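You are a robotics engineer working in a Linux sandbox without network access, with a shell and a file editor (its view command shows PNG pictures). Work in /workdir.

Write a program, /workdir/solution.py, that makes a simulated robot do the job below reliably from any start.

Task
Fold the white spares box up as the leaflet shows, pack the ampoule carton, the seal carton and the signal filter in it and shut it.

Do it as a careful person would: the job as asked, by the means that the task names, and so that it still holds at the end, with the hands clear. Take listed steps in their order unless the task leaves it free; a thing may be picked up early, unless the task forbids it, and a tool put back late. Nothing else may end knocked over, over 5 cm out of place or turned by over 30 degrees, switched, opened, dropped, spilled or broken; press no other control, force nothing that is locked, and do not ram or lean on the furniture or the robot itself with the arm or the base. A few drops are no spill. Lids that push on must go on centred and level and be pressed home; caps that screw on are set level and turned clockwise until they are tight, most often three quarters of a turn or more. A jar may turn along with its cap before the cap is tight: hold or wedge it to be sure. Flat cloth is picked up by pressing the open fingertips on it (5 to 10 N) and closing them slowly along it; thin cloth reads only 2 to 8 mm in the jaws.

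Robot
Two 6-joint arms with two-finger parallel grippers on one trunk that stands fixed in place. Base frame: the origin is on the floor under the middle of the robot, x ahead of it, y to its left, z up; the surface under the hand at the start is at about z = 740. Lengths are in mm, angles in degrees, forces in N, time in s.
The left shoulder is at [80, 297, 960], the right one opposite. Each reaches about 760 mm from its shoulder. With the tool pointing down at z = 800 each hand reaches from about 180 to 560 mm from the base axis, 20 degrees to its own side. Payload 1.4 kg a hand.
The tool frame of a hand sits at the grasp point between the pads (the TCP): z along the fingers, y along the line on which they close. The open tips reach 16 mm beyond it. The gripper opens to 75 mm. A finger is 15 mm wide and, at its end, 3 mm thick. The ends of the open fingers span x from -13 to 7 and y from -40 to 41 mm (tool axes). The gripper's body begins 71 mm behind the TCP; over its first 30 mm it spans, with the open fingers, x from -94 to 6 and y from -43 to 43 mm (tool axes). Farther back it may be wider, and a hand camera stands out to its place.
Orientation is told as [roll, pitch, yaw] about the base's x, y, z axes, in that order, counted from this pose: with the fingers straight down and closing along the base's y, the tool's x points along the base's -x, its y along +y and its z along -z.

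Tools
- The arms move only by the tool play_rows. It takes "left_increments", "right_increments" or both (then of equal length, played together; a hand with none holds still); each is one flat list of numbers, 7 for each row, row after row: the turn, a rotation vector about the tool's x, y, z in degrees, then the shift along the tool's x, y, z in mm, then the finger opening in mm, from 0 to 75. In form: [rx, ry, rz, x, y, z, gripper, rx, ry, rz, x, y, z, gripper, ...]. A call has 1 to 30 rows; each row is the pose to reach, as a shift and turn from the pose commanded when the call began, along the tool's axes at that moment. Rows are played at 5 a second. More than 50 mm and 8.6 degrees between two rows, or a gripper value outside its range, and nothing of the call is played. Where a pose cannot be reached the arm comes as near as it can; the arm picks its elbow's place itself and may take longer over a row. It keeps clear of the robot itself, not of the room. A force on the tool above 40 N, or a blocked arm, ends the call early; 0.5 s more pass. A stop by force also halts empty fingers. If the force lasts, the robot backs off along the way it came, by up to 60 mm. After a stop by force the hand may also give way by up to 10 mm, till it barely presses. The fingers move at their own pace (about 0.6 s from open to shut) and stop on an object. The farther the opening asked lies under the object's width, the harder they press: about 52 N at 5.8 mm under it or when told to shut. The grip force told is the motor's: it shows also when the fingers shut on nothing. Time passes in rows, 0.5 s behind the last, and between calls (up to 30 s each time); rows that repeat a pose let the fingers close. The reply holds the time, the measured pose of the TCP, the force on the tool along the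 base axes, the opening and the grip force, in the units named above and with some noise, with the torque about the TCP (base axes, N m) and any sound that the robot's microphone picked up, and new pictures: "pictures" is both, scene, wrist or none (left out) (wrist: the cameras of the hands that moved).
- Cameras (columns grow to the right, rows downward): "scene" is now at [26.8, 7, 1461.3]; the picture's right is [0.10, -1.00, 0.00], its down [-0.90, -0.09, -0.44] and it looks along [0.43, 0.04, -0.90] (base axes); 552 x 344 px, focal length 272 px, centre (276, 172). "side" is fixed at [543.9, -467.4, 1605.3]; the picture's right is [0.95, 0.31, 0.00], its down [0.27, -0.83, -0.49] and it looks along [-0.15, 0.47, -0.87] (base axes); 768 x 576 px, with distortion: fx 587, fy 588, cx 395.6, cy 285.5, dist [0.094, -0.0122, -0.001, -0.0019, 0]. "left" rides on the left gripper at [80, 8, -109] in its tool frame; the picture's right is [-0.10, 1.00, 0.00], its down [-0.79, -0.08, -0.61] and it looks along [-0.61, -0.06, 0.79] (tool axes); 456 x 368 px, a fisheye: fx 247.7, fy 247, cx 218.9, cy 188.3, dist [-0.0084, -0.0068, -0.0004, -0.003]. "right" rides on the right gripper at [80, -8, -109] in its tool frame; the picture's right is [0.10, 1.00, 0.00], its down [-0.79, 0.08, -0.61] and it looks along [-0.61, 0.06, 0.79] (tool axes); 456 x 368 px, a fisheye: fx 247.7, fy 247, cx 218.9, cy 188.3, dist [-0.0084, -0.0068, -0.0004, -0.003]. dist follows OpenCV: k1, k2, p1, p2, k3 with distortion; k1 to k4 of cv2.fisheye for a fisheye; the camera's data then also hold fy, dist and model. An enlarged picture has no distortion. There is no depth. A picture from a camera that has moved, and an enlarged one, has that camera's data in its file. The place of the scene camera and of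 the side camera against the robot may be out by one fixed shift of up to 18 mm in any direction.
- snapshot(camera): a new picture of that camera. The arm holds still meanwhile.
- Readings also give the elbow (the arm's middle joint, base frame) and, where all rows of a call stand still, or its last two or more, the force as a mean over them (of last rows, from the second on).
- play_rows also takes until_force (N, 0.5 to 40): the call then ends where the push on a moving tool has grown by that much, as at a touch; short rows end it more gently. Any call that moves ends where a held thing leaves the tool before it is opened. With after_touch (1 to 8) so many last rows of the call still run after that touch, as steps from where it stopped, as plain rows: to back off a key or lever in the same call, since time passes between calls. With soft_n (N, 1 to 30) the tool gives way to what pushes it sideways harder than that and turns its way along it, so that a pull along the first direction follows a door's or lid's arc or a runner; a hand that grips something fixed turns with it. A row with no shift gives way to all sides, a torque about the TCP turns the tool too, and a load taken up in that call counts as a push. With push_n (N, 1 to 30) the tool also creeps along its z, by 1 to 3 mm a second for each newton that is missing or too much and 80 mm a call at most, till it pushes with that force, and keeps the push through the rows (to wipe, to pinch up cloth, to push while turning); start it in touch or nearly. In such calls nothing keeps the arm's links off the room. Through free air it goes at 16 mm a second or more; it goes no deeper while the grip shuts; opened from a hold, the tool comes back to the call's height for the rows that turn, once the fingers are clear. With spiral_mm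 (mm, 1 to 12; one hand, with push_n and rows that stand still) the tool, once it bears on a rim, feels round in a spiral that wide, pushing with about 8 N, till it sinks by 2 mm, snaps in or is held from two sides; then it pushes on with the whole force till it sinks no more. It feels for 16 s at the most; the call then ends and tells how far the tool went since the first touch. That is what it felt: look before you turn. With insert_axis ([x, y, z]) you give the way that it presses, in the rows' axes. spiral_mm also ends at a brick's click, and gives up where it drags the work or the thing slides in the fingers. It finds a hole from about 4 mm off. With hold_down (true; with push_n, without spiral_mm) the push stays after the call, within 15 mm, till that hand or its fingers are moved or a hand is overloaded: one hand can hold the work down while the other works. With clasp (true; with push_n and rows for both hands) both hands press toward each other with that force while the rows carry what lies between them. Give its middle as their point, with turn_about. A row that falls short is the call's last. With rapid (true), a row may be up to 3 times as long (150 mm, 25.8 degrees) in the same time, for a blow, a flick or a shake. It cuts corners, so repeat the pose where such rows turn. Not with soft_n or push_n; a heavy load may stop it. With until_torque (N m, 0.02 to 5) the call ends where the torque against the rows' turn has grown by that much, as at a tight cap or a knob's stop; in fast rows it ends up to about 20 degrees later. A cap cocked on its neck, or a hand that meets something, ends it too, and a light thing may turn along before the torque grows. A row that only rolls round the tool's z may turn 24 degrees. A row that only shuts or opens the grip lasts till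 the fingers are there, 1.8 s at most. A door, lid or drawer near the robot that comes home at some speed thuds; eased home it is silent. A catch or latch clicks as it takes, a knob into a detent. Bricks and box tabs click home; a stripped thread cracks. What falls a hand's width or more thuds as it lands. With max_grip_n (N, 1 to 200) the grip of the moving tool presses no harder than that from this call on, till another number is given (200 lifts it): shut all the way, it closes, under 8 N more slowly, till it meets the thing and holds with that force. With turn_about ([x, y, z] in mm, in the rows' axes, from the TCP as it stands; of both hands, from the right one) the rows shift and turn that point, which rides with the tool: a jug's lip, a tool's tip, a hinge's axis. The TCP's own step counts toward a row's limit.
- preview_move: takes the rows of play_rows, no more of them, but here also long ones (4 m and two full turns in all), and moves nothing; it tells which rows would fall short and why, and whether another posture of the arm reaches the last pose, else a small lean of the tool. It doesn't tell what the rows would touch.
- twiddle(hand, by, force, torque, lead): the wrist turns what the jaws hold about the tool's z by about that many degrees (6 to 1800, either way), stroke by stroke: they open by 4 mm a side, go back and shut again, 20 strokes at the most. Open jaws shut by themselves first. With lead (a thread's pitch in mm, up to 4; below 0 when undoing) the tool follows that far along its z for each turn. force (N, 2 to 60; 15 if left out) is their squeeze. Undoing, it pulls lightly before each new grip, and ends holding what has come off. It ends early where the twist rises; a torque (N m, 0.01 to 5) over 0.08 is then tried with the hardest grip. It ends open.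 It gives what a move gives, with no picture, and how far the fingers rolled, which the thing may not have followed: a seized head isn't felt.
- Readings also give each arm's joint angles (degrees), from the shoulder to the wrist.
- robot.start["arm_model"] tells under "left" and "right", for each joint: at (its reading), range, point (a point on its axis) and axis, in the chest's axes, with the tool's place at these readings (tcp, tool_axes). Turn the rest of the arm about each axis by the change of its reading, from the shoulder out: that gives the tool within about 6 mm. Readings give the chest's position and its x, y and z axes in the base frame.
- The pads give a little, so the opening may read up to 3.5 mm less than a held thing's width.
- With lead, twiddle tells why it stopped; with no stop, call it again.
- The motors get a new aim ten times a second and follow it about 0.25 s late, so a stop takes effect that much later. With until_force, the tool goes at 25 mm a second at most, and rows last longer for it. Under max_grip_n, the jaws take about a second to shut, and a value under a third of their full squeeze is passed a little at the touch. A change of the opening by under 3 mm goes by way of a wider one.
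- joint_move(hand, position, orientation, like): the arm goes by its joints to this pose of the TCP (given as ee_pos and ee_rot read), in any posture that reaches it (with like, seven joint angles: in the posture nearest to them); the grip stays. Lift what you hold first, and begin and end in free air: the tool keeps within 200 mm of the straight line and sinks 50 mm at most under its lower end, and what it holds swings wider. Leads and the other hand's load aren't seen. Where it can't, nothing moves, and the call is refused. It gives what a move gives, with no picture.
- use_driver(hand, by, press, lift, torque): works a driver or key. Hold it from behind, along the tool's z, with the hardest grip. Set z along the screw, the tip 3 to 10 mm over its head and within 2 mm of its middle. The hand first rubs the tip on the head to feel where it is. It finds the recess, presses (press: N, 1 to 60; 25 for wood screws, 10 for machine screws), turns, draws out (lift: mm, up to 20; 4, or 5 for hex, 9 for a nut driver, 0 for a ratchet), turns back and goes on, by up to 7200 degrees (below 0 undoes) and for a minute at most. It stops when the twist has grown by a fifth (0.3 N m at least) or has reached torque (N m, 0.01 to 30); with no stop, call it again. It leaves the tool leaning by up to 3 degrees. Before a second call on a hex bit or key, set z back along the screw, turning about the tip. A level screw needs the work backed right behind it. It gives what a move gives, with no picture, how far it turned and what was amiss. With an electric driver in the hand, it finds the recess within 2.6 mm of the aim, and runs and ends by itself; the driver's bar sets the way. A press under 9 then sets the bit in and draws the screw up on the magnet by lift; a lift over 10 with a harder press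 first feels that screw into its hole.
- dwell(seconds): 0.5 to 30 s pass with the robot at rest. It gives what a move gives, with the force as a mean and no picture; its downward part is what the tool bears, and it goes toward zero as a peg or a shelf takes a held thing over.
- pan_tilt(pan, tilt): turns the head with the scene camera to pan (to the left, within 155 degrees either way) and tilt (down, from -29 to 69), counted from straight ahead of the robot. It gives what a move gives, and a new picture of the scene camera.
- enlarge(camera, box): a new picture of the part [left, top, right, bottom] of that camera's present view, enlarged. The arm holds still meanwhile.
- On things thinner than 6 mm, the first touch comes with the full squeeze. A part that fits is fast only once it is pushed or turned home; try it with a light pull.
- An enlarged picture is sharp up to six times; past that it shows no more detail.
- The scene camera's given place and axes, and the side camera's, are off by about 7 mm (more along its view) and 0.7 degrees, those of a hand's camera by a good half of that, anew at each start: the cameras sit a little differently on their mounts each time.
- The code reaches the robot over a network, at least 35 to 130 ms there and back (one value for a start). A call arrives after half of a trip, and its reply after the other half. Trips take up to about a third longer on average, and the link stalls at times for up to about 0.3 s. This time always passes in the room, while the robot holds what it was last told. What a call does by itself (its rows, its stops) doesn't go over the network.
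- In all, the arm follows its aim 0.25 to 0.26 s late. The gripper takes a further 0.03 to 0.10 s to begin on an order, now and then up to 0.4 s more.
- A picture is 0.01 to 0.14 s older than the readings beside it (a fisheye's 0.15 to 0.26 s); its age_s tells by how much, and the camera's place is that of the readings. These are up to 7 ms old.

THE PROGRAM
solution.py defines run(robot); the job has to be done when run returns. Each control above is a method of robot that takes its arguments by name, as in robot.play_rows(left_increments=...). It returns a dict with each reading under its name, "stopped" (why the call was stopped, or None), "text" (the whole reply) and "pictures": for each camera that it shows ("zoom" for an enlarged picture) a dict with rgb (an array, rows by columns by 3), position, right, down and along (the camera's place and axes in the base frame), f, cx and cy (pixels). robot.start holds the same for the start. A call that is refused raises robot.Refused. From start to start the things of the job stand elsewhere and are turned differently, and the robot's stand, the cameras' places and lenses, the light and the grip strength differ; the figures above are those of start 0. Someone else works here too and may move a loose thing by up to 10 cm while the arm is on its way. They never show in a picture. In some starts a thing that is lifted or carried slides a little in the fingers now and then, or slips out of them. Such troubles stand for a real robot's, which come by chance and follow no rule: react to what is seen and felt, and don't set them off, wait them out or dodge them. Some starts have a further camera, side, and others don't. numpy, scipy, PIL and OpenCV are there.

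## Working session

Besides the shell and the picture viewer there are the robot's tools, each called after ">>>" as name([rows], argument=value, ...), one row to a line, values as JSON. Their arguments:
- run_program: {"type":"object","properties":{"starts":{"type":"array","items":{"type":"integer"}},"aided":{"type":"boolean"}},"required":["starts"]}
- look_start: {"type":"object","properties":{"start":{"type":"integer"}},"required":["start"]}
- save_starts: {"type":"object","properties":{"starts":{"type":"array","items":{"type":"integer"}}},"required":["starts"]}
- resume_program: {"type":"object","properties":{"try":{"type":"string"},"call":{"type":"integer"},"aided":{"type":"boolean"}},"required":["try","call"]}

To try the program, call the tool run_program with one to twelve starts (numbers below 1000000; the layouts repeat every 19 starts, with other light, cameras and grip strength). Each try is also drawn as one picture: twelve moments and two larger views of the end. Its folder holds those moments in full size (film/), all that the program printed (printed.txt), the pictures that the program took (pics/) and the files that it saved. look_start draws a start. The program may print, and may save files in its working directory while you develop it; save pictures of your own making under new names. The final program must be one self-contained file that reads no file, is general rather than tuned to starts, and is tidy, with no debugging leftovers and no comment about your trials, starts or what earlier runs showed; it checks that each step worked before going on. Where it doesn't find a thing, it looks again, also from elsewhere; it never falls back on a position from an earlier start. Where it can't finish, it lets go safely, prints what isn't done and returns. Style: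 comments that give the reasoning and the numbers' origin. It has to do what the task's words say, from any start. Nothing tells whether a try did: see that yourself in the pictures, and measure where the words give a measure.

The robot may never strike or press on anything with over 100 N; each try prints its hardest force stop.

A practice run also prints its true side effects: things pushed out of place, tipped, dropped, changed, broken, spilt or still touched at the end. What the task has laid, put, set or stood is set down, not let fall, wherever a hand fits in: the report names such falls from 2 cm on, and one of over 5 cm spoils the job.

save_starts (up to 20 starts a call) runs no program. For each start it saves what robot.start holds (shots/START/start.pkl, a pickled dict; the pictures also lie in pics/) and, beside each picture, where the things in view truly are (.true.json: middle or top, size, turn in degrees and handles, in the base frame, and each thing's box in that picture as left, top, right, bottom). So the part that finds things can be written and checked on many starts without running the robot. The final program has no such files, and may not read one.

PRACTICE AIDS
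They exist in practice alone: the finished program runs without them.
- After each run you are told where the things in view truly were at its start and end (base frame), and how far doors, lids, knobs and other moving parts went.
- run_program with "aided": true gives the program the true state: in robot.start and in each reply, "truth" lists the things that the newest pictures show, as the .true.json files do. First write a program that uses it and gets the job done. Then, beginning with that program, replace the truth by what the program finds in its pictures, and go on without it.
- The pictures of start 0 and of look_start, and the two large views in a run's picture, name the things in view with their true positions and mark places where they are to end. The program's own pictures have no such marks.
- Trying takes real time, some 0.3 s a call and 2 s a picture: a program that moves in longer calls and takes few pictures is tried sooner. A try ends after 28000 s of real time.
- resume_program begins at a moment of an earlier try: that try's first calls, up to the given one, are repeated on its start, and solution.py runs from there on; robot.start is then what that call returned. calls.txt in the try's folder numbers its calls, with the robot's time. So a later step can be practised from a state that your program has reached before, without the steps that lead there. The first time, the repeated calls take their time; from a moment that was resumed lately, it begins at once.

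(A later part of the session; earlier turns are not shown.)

```bash
cd /workdir; cat src/steps.py
```

```text
# ---------------------------------------------------------------- the leaflet's steps
def across(box, v, h, tilt, gap, finger=0, push=(0, 0), u=0):
    """A hand that closes along v, its camera toward the robot and its wrist tilted toward the lid's end of the box.

    At (v, h) is the fingertip on the lid's side (finger=1) or that on the front's (-1); push is along v and upward.
    """
    R = tool_axes(box.R @ [0, -sin(tilt), -cos(tilt)], -box.flip * box.R[:, 0])
    return touching(box(box.flip * u, v, h), R, gap, [0, box.flip * finger * gap / 2, 16], box.R @ [0, *push])


def ear_pose(box, arm, name, angle, height, gap):
    """The hand on an ear; at 90 degrees its camera is toward the robot.

    It holds the ear 43 mm out and by its upper edge only, or the finger's broad side would jam between ear and side.
    """
    su, sv = np.sign(PANELS[name][1])
    p = box.copy(**{name: angle}).point(name, su * 141, sv * 121)
    p[2] = TABLE + height
    pose = Pose(p, rv(UP * su * sv * (angle - 90)) @ tool_axes(-UP, -box.flip * box.R[:, 0]), gap)
    # The wrist's roll may not reach to where the swing begins. There the jaws stay a little open and one finger pushes.
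    roll = arm.joints(pose)[0][5]
    short = (roll - np.clip(roll, arm.limits[5, 0] + 4, arm.limits[5, 1] - 4)) * (angle < 90)
    return pose.but(R=rv(-short * arm.sense[5] * pose.R[:, 2]) @ pose.R, gap=max(gap, 10 + abs(short) if abs(short) > 4 else 0))


class Job(Creaser):
    @property
    def hands(self):
        """The arm at the front wall's end of the box, and that at the lid's."""
        return self.rig.arms[::-self.box.flip]

    def prepare(self):
        self.survey()
        for arm in self.rig.arms:
            self.calibrate(arm)
        self.clear_table()

    def raise_sides(self):
        """First the side that is easier to reach: it is then the handle to move the box by.

        They must rest upright. On a side that leans out the ears stick up, and the inner wall cannot pass them.
        """
        poses = partial(self.crease_poses, self.box)
        self.creases(sorted(SIDES, key=lambda side: -self.roomiest(poses, self.crease_options(side))[1]), 88)

    # -- ears
    def fold_ear(self, arm, name, hold):
        """Take an ear between the pads and swing it to 158 degrees. Held there, it sets so that it rests at about 90."""
        rig, now = self.rig, self.box.angle[name]
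        pose = partial(ear_pose, self.box.copy(**{PANELS[name][0]: 88}), arm, name)     # the pads draw the side upright
        rig.must(arm, *[ear_pose(self.box, arm, name, now, height, 55 if now < 45 else 40) for height in (95, 72, 50)])
        rig.must(arm, *[pose(angle, 50, 0) for angle in np.linspace(now, 158, 24)], spin=42)
        hand(self, name, arm)  # DEV
        held = arm.gap > 1.1        # card between the pads reads 2 mm
        rig.call('dwell', seconds=hold if held else 0.5)
        rig.must(arm, *[pose(angle, 50, 0) for angle in np.arange(150, 85, -8)], *[pose(86, height, 30) for height in (50, 50, 110)], spin=42)
        if not held:
            raise Trouble('the ear was missed')
        self.box.angle[name] = 90

    def fold_ears(self, end, least):
        """One hand holds the box down by its other end. An ear counts as in only if the hand's camera has seen it so."""
        names = [end + ' ear-', end + ' ear+'][::self.box.flip]
        arm, holder = self.hands[::1 if end == 'front' else -1]
        loose = {name: (-51, 120 if self.box.angle[name] > 20 else 20) for name in names if self.box.angle[name] < least}

        def holding(box):
            if end == 'front':
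                return across(box, 170, CARD, 15, 0, push=(0, -15))
            return across(box, *((-78, 51) if box.angle['front'] > 70 else (-155, CARD)), -25, 0, push=(0, -15))

        def action():
            self.arrange(lambda box: [(holder, holding(box))] + [(arm, ear_pose(box, arm, name, angle, height, 30))
                                                                 for name in loose for angle, height in ((0, 95), (90, 50), (158, 50))], at_home=True)
            self.park(arm)
            self.press(holder, holding(self.box))
            for name in list(loose):
                self.fly(arm, ear_pose(self.box, arm, name, self.box.angle[name], 95, 55))
                self.look(arm, {name: loose[name]})
                if self.box.angle[name] < least:
                    loose[name] = -51, 120
                    self.fold_ear(arm, name, 5 if end == 'front' else 10)
                    self.look(arm, {name: loose[name]})
                if self.box.angle[name] >= least:
                    del loose[name]
            self.park(arm)
            self.release(holder)

        self.attempt(action, lambda: not loose, loose, tries=5)

    def turn_ears_in(self):
        self.fold_ears('front', 74)
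        self.fold_ears('back', 84)      # with less, the back wall rides on the ears' lower edges and jams

    # -- the double front wall
    @staticmethod
    def side_grip(box, tip, gap):
        """The hand on the near side, with the box tipped up by this angle about the far side's foot."""
        turn, foot = rv(tip * box.flip * box.R[:, 1]), box(101.5 * box.flip, 0, 0)
        return Pose(foot + turn @ (box(-103 * box.flip, -20, 36) - foot), turn @ tool_axes(-UP, box.R[:, 1]), gap)

    @staticmethod
    def rolling(box):
        """The way of one fingertip: up behind the front wall, over the inner wall and down with it.

        The other finger follows on the outside of the front wall and keeps it up. The pushes are what a crease takes.
        """
        arc = [(-81.5 - 80 * cos(t), 80 * sin(t), -35, gap, (push * sin(t), push * cos(t)))
               for t, gap, push in ((14, 0, 0), (30, 0, 3), (45, 0, 3), (60, 0, 3), (75, 75, 3))]
        over = [(-81, 85, -35, 75, (4, 0)), (-62, 77, -32, 75, (4, -3)), (-47, 61, -28, 60, (2, -5)), (-43, 44, -24, 45, (0, -6)),
                (-48, 28, -8, 38, (0, -5)), (-53, 14, 10, 32, (0, -3))]
        if box.angle['inner'] > 25:     # it has been rolled before and is curled: the following finger has to set it up
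            arc, over[:3] = [(-125, 60, -50, 60, (0, 0))], [(-100, 68, -50, 60, (0, 0)), (-46, 68, -50, 60, (6, 0)), (-44, 58, -38, 52, (4, -4))]
        return [across(box, v, h, tilt, gap, 1 + 3 / max(gap, 3), push, -20) for v, h, tilt, gap, push in arc + over]

    def latch(self, arm):
        """The two tabs stand on the base, short of their slots. Rolling the pinched wall lifts them over and sinks them."""
        rig, box, heard = self.rig, self.box, self.rig.clicks

        def pinch(tilt, width, gap, press=2):
            pose = across(box, -83 + width / 2, 33, tilt, gap, u=-20)
            return touching(pose.p + pose.R @ TIP, pose.R, gap, [0, 0, -2], -press * UP)

        for _ in range(3):
            rig.must(arm, pinch(10, 20, 0), pinch(10, 20, 0), spin=15, max_grip_n=25)
            rig.must(arm, pinch(2, 14, 0), pinch(-4, 10, 0), pinch(-4, 10, 0), spin=15)
            hand(self, 'lift', arm)  # DEV
            if arm.gap < 6:     # less than two walls
                raise Trouble('the inner wall got away')
            rig.must(arm, pinch(0, 10, 0), pinch(0, 10, 0), spin=15, max_grip_n=200)
            for _ in range(2):
                if arm.gap > 9.6:       # wider than two walls with the ears between: take a new bite
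                    rig.must(arm, *[pinch(tilt, 10, arm.gap + 4) for tilt in (0, 5)], *[pinch(tilt, 10, 0) for tilt in (5, 5, 5, -2, -2)], spin=15)
            hand(self, 'full', arm)  # DEV
            for tilt in (5, 10, 14, 17, 19):
                rig.must(arm, pinch(tilt, 10, 0, 12), spin=15)
                if rig.clicks >= heard + 2:
                    break
            hand(self, 'sunk %d' % tilt, arm)  # DEV
            rig.must(arm, *[pinch(0, 10, 22)] * 3, spin=15)
            if rig.clicks >= heard + 2:
                break
        rig.must(arm, across(box, -76, 80, 0, 22, u=-20))

    def roll_front(self):
        rig, (arm, helper), heard = self.rig, self.hands, self.rig.clicks

        def holding(box):
            return across(box, 46, CARD, 40, 0, push=(0, -20), u=-25)

        def wedge(box, v, h):
            """Off a steeper finger the wall would slide, and take the box along."""
            return across(box, v, h, -50, 0, u=-20)

        def action():
            self.arrange(lambda box: [(helper, self.side_grip(box, tip, 40)) for tip in (0, 16)] + [(helper, holding(box)), (arm, wedge(box, -205, 10))]
                         + [(arm, pose) for pose in self.rolling(box)[-6::5]], at_home=True)
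            self.park(helper)
            self.fly(arm, wedge(self.box, -205, 40))
            self.look(arm, loose)
            if self.box.angle['inner'] <= 25:       # the other hand tips the box up by a side, so that a fingertip gets under the wall
                grip = partial(self.side_grip, self.box)
                rig.must(arm, wedge(self.box, -205, 10))
                self.fly(helper, grip(0, 40).raised(50))
                rig.must(helper, grip(0, 40), grip(0, 0))
                rig.must(helper, grip(16, 0), grip(16, 0))
                hand(self, 'lifted', helper)  # DEV
                rig.must(arm, *[wedge(self.box, -160, 8)] * 2)
                hand(self, 'under', arm)  # DEV
                rig.must(helper, grip(3, 0), grip(3, 40), grip(0, 40).raised(70))
                hand(self, 'off', arm)  # DEV
            self.press(helper, holding(self.box))
            self.look(arm, loose or {'front': (0, 30)})
            if self.box.angle['front'] < 3.5:
                raise Trouble('the fingertip did not get under the front wall')
            *path, down, last = self.rolling(self.box)
            loose.update(front=(0, 100), top=(0, 30, 30), inner=(0, 60, 60))
            self.box = self.box.copy(front=50, top=30, inner=60)        # about as it springs back unless it latches
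            for pose in path:
                rig.must(arm, pose, speed=60)
            rig.must(arm, down, down, speed=60)
            for more in (6, 12):        # the ears may have to be wedged aside
                hand(self, 'rolled', arm, down.at)  # DEV
                if arm.point(down.at)[2] < TABLE + 34:
                    break
                rig.must(arm, *[down.but(push=down.push - more * UP)] * 3)
            rig.must(arm, last, speed=60)
            hand(self, 'last', arm, last.at)  # DEV
            self.latch(arm)
            self.release(helper)
            if rig.clicks == heard:
                raise Trouble('the tabs did not click home')
            self.watch(helper, self.box(0, -30, 0))
            self.box = self.box.copy(front=90, top=82, inner=98)
            self.look(arm, {'front': (0, 100)})

        loose = {}
        self.attempt(action, lambda: rig.clicks > heard and self.box.angle['front'] > 84, loose, tries=5)
        self.box = self.box.copy(top=82, inner=98)

    # -- the lid
    def crease_lid(self):
        """Wings and flap can only be creased while the lid lies on the table. The far wing first: it is near the leaflet."""
        self.creases(['wing+', 'wing-'][::self.box.flip], 92)
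        self.creases(['flap'], 58)

    @staticmethod
    def flap_grip(box, back, gap, pull=0):
        """The hand on the flap with the back wall at this angle. The flap unbends by about a third of that."""
        bent = box.copy(back=back, flap=box.angle['flap'] - back / 3)
        pose = across(box, 0, 0, 90 - back - bent.angle['flap'], gap)
        return Pose(bent.point('flap', 0, 312.7), pose.R, gap, pull * unit(bent.point('lid', 0, 282.7) - box(0, 81.5, 0)), np.zeros(3))

    @staticmethod
    def pushing_up(box):
        """A fingertip goes in under the lid and pushes the back wall up, with what its crease (0.3 N m) and friction take."""
        path = []
        for angle in (12, 20, 30, 45, 60, 75, 90):
            force, drag = min(angle / 60, 1) * 300 * sin(angle) / 33, 0.5 * (angle < 90)
            push = force * (-sin(angle) - drag * cos(angle)), force * (cos(angle) - drag * sin(angle))
            path.append(across(box, 84 + 33 * cos(angle) / sin(angle), 28 + angle / 18, 58, 0, push=push))
        return path

    def raise_back(self):
        rig, (holder, arm) = self.rig, self.hands

        def holding(box):
            return across(box, 10, CARD, -25, 0, push=(0, -20))

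        def action():
            self.arrange(lambda box: [(holder, holding(box)), (arm, across(box, 310, 26, 55, 0)), (arm, self.pushing_up(box)[-1]),
                                      (arm, self.flap_grip(box.copy(flap=58), 55, 0, 8))], at_home=True)
            self.park(holder)
            self.fly(arm, across(self.box, 340, 90, 40, 30))
            self.look(arm)
            box = self.box
            self.press(holder, holding(box))
            if box.angle['back'] < 12:      # lift the lid by its flap till the crease keeps it off the table
                grip = self.flap_grip(box, box.angle['back'], 30)
                rig.must(arm, grip.but(p=grip.p - 45 * grip.R[:, 2]), grip, grip.but(gap=0))
                rig.must(arm, *[self.flap_grip(box, back, 0, 8) for back in (15, 25, 40, 55, 55, 55)], spin=30)
                hand(self, 'swing', arm)  # DEV
                rig.must(arm, self.flap_grip(box, 40, 0, 3), self.flap_grip(box, 25, 0))
                rig.must(arm, arm.goal.but(gap=40), arm.goal.but(gap=40, p=arm.goal.p - 50 * arm.goal.R[:, 2]))
                hand(self, 'off', arm)  # DEV
            rig.must(arm, across(box, 330, 110, 40, 0), across(box, 310, 26, 55, 0), speed=160)
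            path = self.pushing_up(box)
            for pose in path:
                rig.must(arm, pose, speed=50)
            hand(self, 'up', arm)  # DEV
            rig.call('dwell', seconds=10)
            rig.must(arm, *[pose.but(push=pose.push / 3) for pose in path[-2:2:-1]], across(box, 290, 40, 58, 0), speed=70)
            self.release(holder)
            self.box = box.copy(back=45, lid=15)
            self.look(holder, {'back': (0, 80), 'lid': (-4, 40)})

        self.fold_ears('back', 82)
        self.attempt(action, lambda: self.box.angle['back'] > 33, {'back': (0, 80), 'lid': (-4, 40)})

    # -- packing
    def place_for(self, box, name):
        """The cartons lie side by side and the filter across their ends, clear of wings and flap and with room for the fingers."""
        u, v, turn = {'ampoule carton': (24, -28, 0), 'seal carton': (24, 33, 0), 'signal filter': (-58, 0, 90)}[name]
        return Item(name, box(box.flip * u, 4 + box.flip * v, CARD + ITEM_HEIGHT / 2), box.yaw + turn)

    def places_inside(self, name):
        """An item's own place and the free ones near it, if need be at the cost of the places of those still to come."""
        own, taken = self.place_for(self.box, name), self.others(name)
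        kept = [self.place_for(self.box, item.name).outline(8) for item in self.items.values() if item.name != name and not self.packed(item)]
        places = [Item(name, own.p + self.box.R @ [du, dv, 0], own.yaw + turn) for du, dv in grid((110, 10), (84, 6)) for turn in (0, 90)]
        places = [place for place in places if self.packed(place, 20) and (abs(self.box.local(place.outline(18))[:, :2] - [0, 2]) < [96, 75]).all()
                  and all(apart(place.outline(7), thing) > 0 for thing in taken)]
        if not places:
            raise Trouble('there is no room left for the %s' % name)
        places = [place for place in places if all(apart(place.outline(), thing) > 0 for thing in kept)] or places
        return sorted(places, key=lambda place: np.linalg.norm(place.p - own.p) + place.yaw - own.yaw)

    def pack(self):
        arms = {name: self.rig.arms[int(self.items[name].p[1] < self.box.o[1])] for name in ITEMS}
        arranged = []

        def poses(box, *turns):
            return [(arms[name], self.grip_of(self.place_for(box, name), turned).raised(60)) for name, turned in zip(ITEMS, turns)]

        self.attempt(lambda: arranged.append(self.arrange(poses, list(product((1, -1), repeat=3)))), lambda: arranged)
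        for _ in range(2):      # the second round finds them all in their places, unless one has been shifted
            for name in ITEMS:
                self.locate(name)
                self.bring(name, partial(self.places_inside, name), partial(self.packed, clear=13))

    # -- shutting
    def shut(self):
        """One hand takes the back wall and the lid's rear end between its fingers, the other tucks the flap in."""
        rig, (arm, clamp) = self.rig, self.hands

        def behind(box, v, tilt, push=0, press=0):
            """The lower fingertip on the back wall; the upper one bends the lid over as the hand stands up."""
            pose = across(box, v, 36, tilt, 75, 1, (-push, -press))
            return pose.but(at=(box(0, v - 75 * cos(tilt), 36) - pose.p) @ pose.R)       # where the two fingers' forces meet

        def before(box, v, push=0):
            return across(box, v, 35, -65, 0, push=(push, 0))

        def tucking(box, v, h, push=0):
            """The upper fingertip on the flap; the lower one keeps to 20 mm above the table."""
            return across(box, v, h, -69, min((h - 20) / sin(69), 75), 1, (push, 0))

        def tucked(box, h, push=15):
            """The same with the flap upright: the lower fingertip has met the front wall, which takes a third of the push."""
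            pose = tucking(box, -83 + (h - 20) * cos(69) / sin(69), h, push)
            return pose.but(at=pose.at * [1, 0.33, 1])

        def on_lid(box, h, push=0, u=0):
            return across(box, -60, h, -35, 0, push=(0, -push), u=u)

        def opening():
            return 180 - self.box.angle['back'] - self.box.angle['lid']

        def tuck():
            self.arrange(lambda box: [(clamp, behind(box, 280, 60)), (clamp, behind(box, 83, 20, 15, 7)), (arm, before(box, -140)),
                                      (arm, tucked(box, 58)), (arm, on_lid(box, 51, 10))], at_home=True)
            self.park(clamp)
            self.fly(arm, before(self.box, -150 + min(0, self.box.local(self.box.edges())[:, 1].min() + 83)))
            self.look(arm, loose)
            box = self.box
            self.fly(clamp, behind(box, max(box.local(box.edges())[:, 1].max() + 70, 160), 60))
            rig.together({clamp: behind(box, min(200, box.local(clamp.goal.p)[1]), 60), arm: before(box, -84)}, 100)
            for v, tilt, push, press in ((130, 60, 2, 0), (100, 60, 5, 1), (83, 58, 10, 2), (83, 44, 8, 4)):
                rig.together({clamp: behind(box, v, tilt, push, press), arm: before(box, -83, push)}, 50)
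            rig.insist({clamp: behind(box, 83, 36, 2, 4), arm: before(box, -83, 2)})
            hand(self, 'clamped', clamp, clamp.goal.at)  # DEV
            rig.must(arm, before(box, -140))
            self.box = box.copy(back=90, lid=66)
            self.look(arm, {'lid': (46, 90)})
            box = self.box
            _, v, h = box.local(box.point('flap', 0, 283))
            rig.must(arm, tucking(box, -135, h + 10), tucking(box, v - 35, h + 5), speed=80)
            rig.settle(arm)
            # The finger swings the flap in nearly level, or it would drag the lid down before the flap's end is over the wall.
            for pose in tucking(box, v - 29, h - 15, 1), tucking(box, v - 18, h - 20, 5), tucked(box, 86):
                rig.together({clamp: behind(box, 83, 36, np.linalg.norm(pose.push), 4), arm: pose}, 30)
                hand(self, 'swing', arm, [0, box.flip * arm.gap / 2, 16])  # DEV
            # Then lid and finger go down together, till the flap's end is 10 mm inside: the lid is open by the clamp's tilt less 11 degrees.
            for tilt, height in ((29, 72), (22, 58)):
                rig.insist({clamp: behind(box, 83, tilt, 15, 6), arm: tucked(box, height)})
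                hand(self, 'tuck', arm, [0, box.flip * arm.gap / 2, 16]); log('   clamp', box.local(clamp.point(clamp.goal.at)), clamp.force @ box.R, clamp.trim, arm.trim)  # DEV
            rig.together({clamp: behind(box, 83, 21, 3, 6), arm: tucked(box, 58, 3)}, 30)
            arm.trim = np.zeros(3)
            rig.must(arm, tucking(box, -100, 58), tucking(box, -140, 58))
            # If the flap has caught on the wall, pressing the lid would straighten it for good.
            self.box = box.copy(lid=82, flap=92)
            self.look(arm, {'lid': (64, 94), 'flap': (26, 116)})
            if self.box.local(self.box.point('flap', 0, 322.3))[1] < -92:
                raise Trouble('the flap did not go in')
            rig.must(arm, tucking(box, -125, 120), on_lid(box, 110))
            hand(self, 'off', arm)  # DEV

        def action():
            clamped = opening() > 20        # else the flap is in, or the lid would have sprung up farther
            if clamped:
                tuck()
            else:
                self.fly(arm, on_lid(self.box, 110))
            box = self.box
            for u in (0, -50, 50):      # a wing may catch on its side's rim
                arm.trim = np.zeros(3)
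                rig.must(arm, on_lid(box, 75, u=u), on_lid(box, 66, 2, u), speed=60)
                rig.insist({arm: on_lid(box, 51.5, 4, u)})
                hand(self, 'pressed', arm)  # DEV
                heights.append(arm.point(TIP)[2] - TABLE)
                if heights[-1] < 57:
                    break
            rig.call('dwell', seconds=15)       # the creases set
            if clamped:
                clamp.trim = np.zeros(3)
                drawn = clamp.goal.but(p=clamp.goal.p - 25 * clamp.goal.R[:, 2])
                rig.must(clamp, drawn.raised(0), drawn.raised(80))
            arm.trim = np.zeros(3)
            rig.must(arm, on_lid(box, 56, u=u), on_lid(box, 90, u=u), speed=30)
            rig.must(arm, before(box, -170).raised(60))
            self.watch(clamp, box(0, 0, 0))
            rig.call('dwell', seconds=5)
            self.box = box.copy(back=88, lid=93, flap=86)
            self.look(arm, loose)
            # The rim of the open box has much the same edges as the shut lid, but then the things in it show.
            view = self.scene_view(self.box(0, 0, 20), 300)
            if any(find_item(view, name, self.around) for name in ITEMS):
                self.box = self.box.copy(back=55, lid=55, flap=60)
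                self.look(arm, loose | {'lid': (8, 75)})

        # It is shut if the fingertip has felt the lid at the walls' height, and the lid is seen to have stayed down.
        loose, heights = {'back': (34, 91), 'lid': (8, 96), 'flap': (2, 92)}, [np.inf]
        self.attempt(action, lambda: heights[-1] < 57 and opening() < 6, loose, tries=5)


def run(robot):
    job = Job(robot)
    steps = [('finding things', job.prepare), ('the sides', job.raise_sides), ('the ears', job.turn_ears_in), ('the front wall', job.roll_front),
             ('the wings and the flap', job.crease_lid), ('the back wall', job.raise_back), ('packing', job.pack), ('shutting', job.shut)]
    for k, (_, step) in enumerate(steps):
        try:
            step()
        except Trouble as trouble:
            print('Not done: %s (%s).' % (', '.join(what for what, _ in steps[k:]), trouble))
            break
    with suppress(Trouble):
        job.stand_clear()
```

```bash
cd /workdir; cat src/move.py; cat src/find.py
```

```text
# ---------------------------------------------------------------- moving the box and the items about
HOME = (365.0, -70.0)       # of the base, with the lid to the left: here both hands reach both ends of the blank
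SIDES = ['side-', 'side+']


class Mover(Sight):
    def withdraw(self, arm, back=8):
        """After a stop: open, draw back along the fingers, stand the hand upright and lift it."""
        arm.trim = np.zeros(3)
        drawn = Pose(arm.p - back * arm.R[:, 2], arm.R, min(75, arm.gap + 40))
        upright = Pose(drawn.p + 20 * UP, tool_axes(-UP, arm.R[:, 0]), drawn.gap)
        self.rig.go(arm, Pose(arm.p, arm.R, drawn.gap), drawn, upright, max_grip_n=200)
        self.rig.travel(arm, arm.goal.raised(50), 0)

    def stand_clear(self):
        """From wherever the hands are: let go and park them. One may be in the other's way, so each has two tries."""
        for arm in self.rig.arms * 2:
            if arm.p[2] < TABLE + 140 or not arm.in_step:
                with suppress(Trouble):
                    self.withdraw(arm, np.interp(-arm.R[2, 2], [cos(45), cos(20)], [130, 8]))
        self.park()

    def attempt(self, action, done, loose={}, tries=4):
        """Repeat an action till it has worked. After trouble the hands stand clear and the box is found anew."""
        reason = 'it did not come out right'
        for failures in range(tries):
            if done():
                return
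            self.wary = min(8 * failures, 16)
            try:
                action()
            except Trouble as trouble:
                reason = str(trouble)
                log('TROUBLE', reason, T())  # DEV
                self.stand_clear()
                self.search(loose)
        if not done():
            raise Trouble(reason)

    def press(self, arm, pose):
        """Set the fingertips down and then take up the pose's push."""
        self.fly(arm, pose.raised(15))
        self.rig.must(arm, *[pose.but(push=part * pose.push) for part in (0, 0, 0.3, 0.65, 1)], speed=60)

    def release(self, arm):
        self.rig.must(arm, arm.goal.raised(3), arm.goal.raised(90))

    def slide(self, arm, start, end):
        """Press on a thing and draw it along: the pads grip it better (0.55) than the table does (0.35)."""
        self.press(arm, start)
        drag = 0.35 * abs(start.push[2]) * unit(end.p - start.p)
        self.rig.must(arm, start.but(push=start.push + drag), end.but(push=end.push + drag), end, speed=60)
        self.release(arm)

    def roomiest(self, poses, options, least=-np.inf, enough=30):
        """Of the options, the first whose poses have enough room, or else the one with most, and that room."""
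        choice = None
        for option in options:
            room = enough
            for arm, pose in poses(*option):
                room = min(room, self.room(arm, pose))
                if room <= least:
                    break
            else:
                least, choice = room, option
                if room >= enough:
                    break
        return choice, least

    # -- the box
    def fits(self, box):
        """By how much (mm) the box would be on the table and clear of the leaflet and the loose items."""
        edges = box.edges()[::2]
        corners = [self.around.on_table(p) + 10 for p in box.footing()]
        return min(self.around.off_leaflet(edges), *corners, *[apart(edges, item.outline()) for item in self.items.values() if not self.packed(item)])

    def arrange(self, poses, options=((),), at_home=False):
        """Bring the box to where the hands have room for poses(box, *option), and return that option."""
        for _ in range(4):
            option, room = self.roomiest(partial(poses, self.box), options)
            fine = room > self.wary and self.fits(self.box) > -5
            # Only a box with a side to hold it by can be turned.
            turnable, flip = any(self.box.angle[side] > 70 for side in SIDES), self.box.flip
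            origin = Box(HOME[0], flip * HOME[1], 90 - 90 * flip, self.box.angle) if turnable else self.box
            if fine and (not at_home or self.box.distance(origin) < 45):
                return option
            moves = grid((90, 10), (90, 15), (15 * turnable, 7.5))
            costs = 0.08 * np.linalg.norm(moves * [1, 1, 4], axis=1)        # in mm of room; a degree is worth 4 mm
            score, target, enough = -np.inf, None, 15 + self.wary
            for cost, move in sorted(zip(costs, map(tuple, moves))):
                if score + cost >= enough:
                    break
                box = origin.moved(*move)
                room = min(enough, self.fits(box) + self.wary)
                if room > score + cost:
                    room = min(room, self.roomiest(partial(poses, box), options, score + cost, enough)[1])
                    if room > score + cost + 1e-6:
                        score, target = room - cost, box
            log('arrange', option and [getattr(o, 'name', o) for o in option], 'fine', fine, 'fits %.0f' % self.fits(self.box), 'target', target.o[:2], target.yaw, 'score %.0f' % score)  # DEV
            if self.box.distance(target) < (30 if fine else 8):
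                return option
            self.move_box(target)
        raise Trouble('the box could not be brought within reach')

    def move_box(self, target):
        """Draw the box to another place: by a side if one stands, else by pressing on the base."""
        def by_side(box, side, v, turned):
            return Pose(box(101.5 * np.sign(PANELS[side][1][0]), v, 38), tool_axes(-UP, turned * box.R[:, 1]), 45)

        def by_base(box, u):
            return touching(box(u, 40, CARD), DOWN, 75, push=-12 * UP)

        rig, ends = self.rig, (self.box, target)
        sides = [side for side in SIDES if self.box.angle[side] > 70]
        way, room = self.roomiest(lambda arm, *how: [(arm, by_side(box, *how).raised(up)) for box in ends for up in (0, 50)],
                                  list(product(rig.arms, sides, (20, -20), (-1, 1))))
        if room < -3:
            way, room = self.roomiest(lambda arm, u: [(arm, by_base(box, u)) for box in ends], list(product(rig.arms, (0, -40, 40))))
        arm, *how = way
        log('move_box', arm.name, how, 'room %.0f' % room)  # DEV
        self.watch(rig.other(arm), max(ends, key=lambda box: -arm.side * box.o[1])(0, 20, 0))
        if len(how) == 1:
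            self.slide(arm, *[by_base(box, *how).but(p=by_base(self.box, *how).p + box.o - self.box.o) for box in ends])
            target = self.box.moved(*(target.o - self.box.o)[:2], 0)
        else:
            self.fly(arm, by_side(self.box, *how).raised(50))
            self.look(arm)
            start, end = by_side(self.box, *how), by_side(target, *how)
            rig.must(arm, start, start.but(gap=0))
            rig.must(arm, end.but(gap=0).raised(2), end.but(gap=0), speed=80, spin=20)
            rig.must(arm, end, end, end.raised(70))
            target.angle[how[0]] = np.clip(target.angle[how[0]], 80, 91)      # the pads have drawn it upright
        self.box = target
        self.look(arm)

    # -- the items
    def packed(self, item, clear=-5):
        """Whether an item lies between the box's walls, this far from those that wings and flap come down along."""
        u, v, _ = self.box.local(item.outline()).T
        return self.box.angle['front'] > 70 and abs(u).max() < 100 - clear and -73 + clear < v.min() and v.max() < 83

    def others(self, name):
        return [item.outline() for item in self.items.values() if item.name != name]

    @staticmethod
    def grip_of(item, turned, gap=75):
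        """The hand over an item's middle, closing on its long sides, the tips 4 mm above what it lies on."""
        return Pose(item.p + 10 * UP, tool_axes(-UP, turned * np.array([cos(item.yaw), sin(item.yaw), 0])), gap)

    def draw_near(self, item):
        """An item that upright fingers have no room at is drawn to a better place by a leaning fingertip on its top."""
        def on_top(arm, tilt, p):
            out = unit((item.p - arm.points[0]) * [1, 1, 0])
            return touching(p + ITEM_HEIGHT / 2 * UP, tool_axes(sin(tilt) * out - cos(tilt) * UP, -out), 0, push=-7 * UP)

        (arm, tilt), room = self.roomiest(lambda arm, tilt: [(arm, on_top(arm, tilt, item.p).raised(up)) for up in (0, 40)],
                                          [(arm, tilt) for tilt in (*range(10, 50, 5), 0, -10, -20) for arm in self.rig.arms], enough=10)
        log('draw_near', item.name, arm.name, tilt, 'room %.0f' % room)  # DEV
        self.park(self.rig.other(arm))
        self.fly(arm, on_top(arm, tilt, item.p).but(gap=75).raised(40))
        item = self.spot(arm, item.name) or item

        def merit(p):
            there = replace(item, p=p)
            swept = np.r_[item.outline(), there.outline()]
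            clear = [apart(swept, thing) for thing in self.others(item.name) + [self.box.edges()]]
            reach = self.roomiest(lambda turned: [(arm, self.grip_of(there, turned).raised(60))], [(1,), (-1,)])[1]
            return (min(*clear, self.around.off_leaflet(there.outline()), 15) + min(reach, self.around.on_table(p) - 50, self.room(arm, on_top(arm, tilt, p)), 30)
                    - 0.03 * np.linalg.norm(p - item.p))

        goal = max((item.p + [dx - 40, dy, 0] for dx, dy in grid((160, 20), (160, 20))), key=merit)
        self.slide(arm, on_top(arm, tilt, item.p), on_top(arm, tilt, goal))
        self.items[item.name] = replace(item, p=goal)

    def transfer(self, name, places):
        """Take an item up and set it down at the first of these places that the hand has room for."""
        rig, item, width = self.rig, self.items[name], ITEMS[name][1]

        def at(thing):
            return lambda arm, turned: [(arm, self.grip_of(thing, turned).raised(up)) for up in (0, 60)]

        for _ in range(3):      # till the hand is over it: it may have been moved
            grips = [way for way in product(rig.arms, (1, -1)) if self.roomiest(at(item), [way])[1] > 0]
            options = [(*way, place, turned) for place in places for way in grips for turned in (1, -1)]
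            way, room = self.roomiest(lambda arm, first, place, second: at(item)(arm, first) + at(place)(arm, second), options, enough=6)
            if room < -6:
                return self.draw_near(item)
            arm, first, place, second = way
            self.park(rig.other(arm))
            self.fly(arm, self.grip_of(item, first).raised(60))
            before, item = item, self.spot(arm, name)
            if item is None:
                raise Trouble('the %s is not where it was' % name)
            item.yaw = before.yaw + (item.yaw - before.yaw + 90) % 180 - 90
            if np.linalg.norm(item.p - before.p) < 20 and abs(item.yaw - before.yaw) < 20:
                break
        free = all(apart(item.outline(48 - width / 2), thing) > 0 for thing in self.others(name)) and not self.packed(item)
        grip = self.grip_of(item, first, 75 if free else width + 22)
        rig.must(arm, grip.raised(25), grip.raised(12), speed=80)
        rig.settle(arm)
        rig.must(arm, grip, grip, speed=50)
        rig.must(arm, grip.but(gap=0), grip.but(gap=0), max_grip_n=30)
        hand(self, 'grip ' + name, arm)  # DEV
        if not ITEM_HEIGHT - 5 < arm.gap < width + 5:
            raise Trouble('the %s was missed' % name)
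        # It is carried no higher than it must be, lest it slip. The soft arm is told 2 mm too low, so that it touches down.
        held, down = arm.gap, self.grip_of(place, second, 0).raised(-2)
        height = self.top_between(grip.p, down.p, but=name) + 35
        try:
            rig.travel(arm, down.raised(12), height)
        except Trouble:     # it must not be let go up here
            place, down = item, grip.but(gap=0).raised(-2)
            rig.travel(arm, down.raised(12), height)
        if arm.gap < held - 8:
            raise Trouble('the %s slipped out' % name)
        rig.settle(arm)
        rig.must(arm, down, down, speed=40)
        hand(self, 'down ' + name, arm)  # DEV
        self.items[name] = place
        opened = down.but(gap=held + 10)
        rig.must(arm, opened, opened, opened.raised(60), opened.raised(65).but(gap=75), opened.raised(65).but(gap=75), max_grip_n=200)
        if self.spot(arm, name) is None:
            raise Trouble('the %s is not where it was put' % name)

    def bring(self, name, places, done):
        """Move an item till done(item) holds. After trouble, a slip above all, it is looked for anew."""
        for _ in range(8):
            if done(self.items[name]):
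                return
            try:
                self.transfer(name, places())
            except Trouble as trouble:
                log('TROUBLE', trouble, T())  # DEV
                self.stand_clear()
                self.search({})
                self.locate(name)
        if not done(self.items[name]):
            raise Trouble('the %s could not be moved' % name)

    def clear_table(self):
        """Lay the items aside that the blank or a hand would sweep over: from 255 mm before the base to 370 behind it."""
        def aside(item):
            v = self.box.flip * item.outline()[:, 1] - HOME[1]
            return v.max() < -255 or v.min() > 370

        def places(name):
            item = self.items[name]
            spots = [Item(name, np.array([x, np.sign(item.p[1] - self.box.o[1]) * y, item.p[2]]), yaw)
                     for x in range(280, 481, 25) for y in range(375, 526, 30) for yaw in (0, 90)]
            spots = [spot for spot in spots if aside(replace(spot, p=spot.p * [1, 0.96, 1])) and self.around.on_table(spot.p) > 60
                     and min(apart(spot.outline(20), thing) for thing in self.others(name) + [self.box.edges()]) > 20]
            return sorted(spots, key=lambda spot: np.linalg.norm(spot.p - item.p) + np.linalg.norm(spot.p[:2] - [350, spot.p[1]]))

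        for name in ITEMS:
            self.locate(name)
        for name in sorted(ITEMS, key=lambda name: self.items[name].p[0]):      # a far one is drawn through the near ones' places
            self.bring(name, partial(places, name), aside)


# ---------------------------------------------------------------- finding things in the scene picture
GRID = 3.0       # mm per cell of the table's map
MAP = np.dstack(np.meshgrid(np.arange(60, 800, GRID), np.arange(-680, 680, GRID), [TABLE], indexing='ij')).reshape(-1, 454, 3)


def logs(view):
    """The picture as logarithms, which take the light's level out: brightness, blue against red, green against red."""
    r, g, b = np.log(view.rgb.astype(np.float32) + 4).transpose(2, 0, 1)
    return np.dstack([(r + g + b) / 3, b - r, g - r])


def table_map(view):
    """The same laid out on the table, and where it shows."""
    pixel = view.project(MAP + CARD * UP)
    shown = view.shows(pixel.reshape(-1, 2)).reshape(MAP.shape[:2])
    return *sample(cv2.GaussianBlur(logs(view), (0, 0), 0.7), pixel).transpose(2, 0, 1), shown


def stencil(outlines, yaw):
    """Outlines (mm), turned and drawn at the map's scale about the middle of a square."""
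    shape = np.zeros((201, 201), np.uint8)
    for outline in outlines:
        cells = np.array(outline) @ rv([0, 0, yaw])[:2, :2].T / GRID + 100
        cv2.fillPoly(shape, [np.round(cells[:, ::-1]).astype(np.int32)], 1)
    return shape


def best_match(image, plus, minus):
    """Where on the map the mean under one stencil most exceeds that under another, and by how much."""
    padded = cv2.copyMakeBorder(image.astype(np.float32), *[100] * 4, cv2.BORDER_CONSTANT, value=0)
    score = cv2.matchTemplate(padded, (plus / plus.sum() - minus / minus.sum()).astype(np.float32), cv2.TM_CCORR)
    return score.max(), MAP[np.unravel_index(score.argmax(), score.shape)]


def whiteness(view):
    """On the map: 0.5 for white card, -0.5 for the table, 0 where it is hidden."""
    bright, blue, _, shown = table_map(view)
    middle = shown & (abs(MAP[..., 1]) < 450) & (MAP[..., 0] > 230) & (MAP[..., 0] < 520)   # table and blank, little else
    dull, full = np.percentile((bright + blue)[middle], [30, 85])
    return np.where(shown, np.clip((bright + blue - dull) / (full - dull), 0, 1) - 0.5, 0)


def blank_guesses(view):
    """Places of the flat blank, best first: white within its outline and not white just outside."""
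    white, guesses = whiteness(view), []
    for yaw in range(0, 360, 3):
        shape = stencil([np.subtract(outline, [0, 70]) for _, _, _, outline in PANELS.values()], yaw)
        score, p = best_match(white, shape, cv2.dilate(shape, np.ones((11, 11), np.uint8)) - shape)
        guesses.append((score, Box(*(p - rv([0, 0, yaw]) @ [0, 70, 0])[:2], yaw)))
    peaks = [g for k, g in enumerate(guesses) if g[0] >= max(guesses[k - 1][0], guesses[(k + 1) % len(guesses)][0])]
    return [box for _, box in sorted(peaks, key=lambda g: -g[0])[:4]]


def find_blank(view):
    """The flat blank in a scene picture, or None. The camera's pose is corrected by it."""
    p, R = view.p, view.R
    for box in blank_guesses(view):
        view.p, view.R = p, R
        fit([view], box, place=(30, 5), reaches=(6, 5, 4, 3, 2, 2))
        shown, due = support(view, box, reach=0.5)
        if due > 200 and shown > 0.8 * due:
            return box
    view.p, view.R = p, R
    return None


def rectangle(x0, x1, y0, y1):
    return [(x0, y0), (x1, y0), (x1, y1), (x0, y1)]


class Surroundings:
    """The table, as far as it shows, and the leaflet: an A3 card that leans back by 26 degrees."""

    def __init__(self, view, box):
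        _, blue, green, shown = table_map(view)
        covered = inside(cv2.convexHull(box.edges()[:, :2].astype(np.float32))[:, 0], MAP[..., :2].reshape(-1, 2)).reshape(shown.shape)
        # The wood is redder than the card in any light; wall, floor and leaflet are not.
        brown = shown & (blue < np.median(blue[covered & shown]) - 0.2) & (green < np.median(green[covered & shown]) - 0.09)
        brown = cv2.morphologyEx(brown.astype(np.uint8), cv2.MORPH_OPEN, np.ones((7, 7), np.uint8)).astype(bool)
        labels = cv2.connectedComponents((brown | covered).astype(np.uint8))[1]
        # The robot's platform may hide the near edge, but there is table under the blank's middle part.
        self.table = cv2.convexHull(np.r_[MAP[brown & (labels == labels[covered][0])], box.footing()][:, :2].astype(np.float32))
        # The leaflet's foot: no wood beyond it, wood before it and to both sides.
        known = shown & ~cv2.dilate(covered.astype(np.uint8), np.ones((3, 3), np.uint8)).astype(bool)
        bare = (0.5 - brown) * known * (MAP[..., 0] > box.o[0])
        card, wood = [rectangle(0, 40, -210, 210)], [rectangle(-24, -3, -210, 210), rectangle(-24, 40, 222, 260), rectangle(-24, 40, -260, -222)]
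        matches = [(*best_match(bare, stencil(card, yaw), stencil(wood, yaw)), yaw) for yaw in range(-30, 31)]
        score, self.foot, yaw = max(matches, key=lambda match: match[0])
        self.R = rv([0, 0, yaw])
        if DEBUG: print(score)  # DEV
        if score < 0.6:
            raise Trouble('the leaflet was not found')

    def on_table(self, p):
        """How far a point lies within the table's edge."""
        return cv2.pointPolygonTest(self.table, (float(p[0]), float(p[1])), True)

    def off_leaflet(self, points):
        """How far the nearest of these points is from the leaflet."""
        depth, across, height = ((points - self.foot) @ self.R).T
        return np.max([height * sin(26) - depth * cos(26), abs(across) - 210, height - 265], 0).min()


# Length and width, in the order of packing. All three are 20 mm high.
ITEMS = {'ampoule carton': (92, 48), 'seal carton': (62, 42), 'signal filter': (94, 30)}
ITEM_HEIGHT = 20.0


@dataclass
class Item:
    name: str
    p: np.ndarray       # its middle
    yaw: float          # of its length

    def outline(self, more=0.0):
        """Points round its top, with room for the fingers at its long sides if more is given."""
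        length, width = ITEMS[self.name]
        around = [(x, y) for x in (-1, -0.5, 0, 0.5, 1) for y in (-1, 0, 1)]
        points = [(x * length / 2, y * (width / 2 + more * (abs(x) < 0.6)), ITEM_HEIGHT / 2) for x, y in around]
        return self.p + np.array(points) @ rv(UP * self.yaw).T


def item_colour(name, bright, blue, green):
    """How much of an item's colour there is; 0 is about half way from the table to it.

    Blue against red is about 0 for white and black, -0.45 for the table, 0.85 for the blue carton and -1.3 for the orange.
    """
    if name == 'ampoule carton':
        return blue - 0.3
    if name == 'seal carton':
        return np.minimum(-0.8 - blue, 2 * (-0.38 - green))
    return np.min([np.percentile(bright, 65) - 0.45 - bright, 2 * (blue + 0.22), 0.7 - blue], 0)     # a shadow is dark too, but brown


def item_guesses(view, name, around):
    """Where the table has most of an item's colour. Its coloured rim is only a pixel wide here, too little for a fit."""
    *colours, shown = table_map(view)
    score = cv2.GaussianBlur(((item_colour(name, *colours) + 0.1).clip(0) * shown).astype(np.float32), (0, 0), 15 / GRID)
    peaks = np.argwhere((score == cv2.dilate(score, np.ones((31, 31), np.uint8))) & (score > 0.01))
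    places = [MAP[i, j] for i, j in sorted(peaks, key=lambda ij: -score[ij[0], ij[1]])]
    return [p for p in places if around.on_table(p) > -10 and around.off_leaflet(p[None]) > 0][:3]


def item_shape(view, name, contour, z):
    """The item whose outline is most like this patch of the picture, and by how much (mm) they differ."""
    ways, yaws, rounding = np.arange(0, 180, 5), np.arange(0, 180.0)[:, None], 21
    normals = np.column_stack([cos(ways), sin(ways)])
    # A carton's label leaves only a rim of its colour; of the filter only the black body, 70 mm long, counts.
    (length, width), contour = ((70, 30), contour) if name == 'signal filter' else (ITEMS[name], cv2.convexHull(contour)[:, 0])
    outline = view.on_level(contour, z)
    corner, sight = outline[:, :2].min(0) - 5, outline.mean(0) - view.p
    if not 30 < np.ptp(outline, axis=0).max() < 150:
        return np.inf, None
    # Rounding the patch off takes away the filter's two sockets, which are dark in some lights and bright in others.
    patch = cv2.fillPoly(np.zeros((160, 160), np.uint8), [np.round(outline[:, :2] - corner).astype(np.int32)], 1)
    patch = cv2.morphologyEx(patch, cv2.MORPH_OPEN, cv2.getStructuringElement(cv2.MORPH_ELLIPSE, (rounding, rounding)))
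    if not patch.any():
        return np.inf, None
    # Seen askew, a block looks like its footprint smeared along the line of sight. Compare the widths in all directions.
    reach = (np.argwhere(patch)[:, ::-1] + corner) @ normals.T
    widths = np.ptp(reach, axis=0) - abs(normals @ sight[:2] * ITEM_HEIGHT / sight[2])
    misses = widths - rounding - (length - rounding) * abs(cos(ways - yaws)) - (width - rounding) * abs(sin(ways - yaws))
    best = misses.std(1).argmin()
    middle = np.linalg.lstsq(normals, (reach.max(0) + reach.min(0)) / 2, rcond=None)[0]
    return np.hypot(misses[best].std(), misses[best].mean() / 2), Item(name, np.r_[middle, z], yaws[best, 0])


def find_item(view, name, around):
    """The patch on the table that has an item's colour and outline, or None.

    Several shades are tried, as lights differ, and several bridges (pixels) over the breaks that labels and letters make.
    """
    colour = item_colour(name, *cv2.GaussianBlur(logs(view), (0, 0), 0.8).transpose(2, 0, 1))
    found = []
    for least, bridge in product((-0.12, 0, 0.12, 0.25, 0.4), (3, 13, 29)):
        mask = cv2.morphologyEx((colour > least).astype(np.uint8), cv2.MORPH_CLOSE, np.ones((bridge, bridge), np.uint8))
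        contours = cv2.findContours(mask, cv2.RETR_LIST, cv2.CHAIN_APPROX_NONE)[0]
        found += [item_shape(view, name, c[:, 0], TABLE + ITEM_HEIGHT / 2) for c in contours if len(c) > 40 and view.shows(c[:, 0]).mean() > 0.5]
    # The robot's platform is as black as the filter, so the item's middle must lie well clear of what is hidden.
    found = [(miss, item) for miss, item in found if miss < 5 and around.on_table(item.p) > -60 and around.off_leaflet(item.p[None]) > 0
             and view.shows(view.project(item.p + 8 * grid((1, 1), (1, 1), (0, 1)))).all()]
    if DEBUG: print('      ', name, [(round(m, 1), *i.p[:2].round()) for m, i in found])  # DEV
    return min(found, key=lambda pair: pair[0])[1] if found else None
DEBUG = False  # DEV
```

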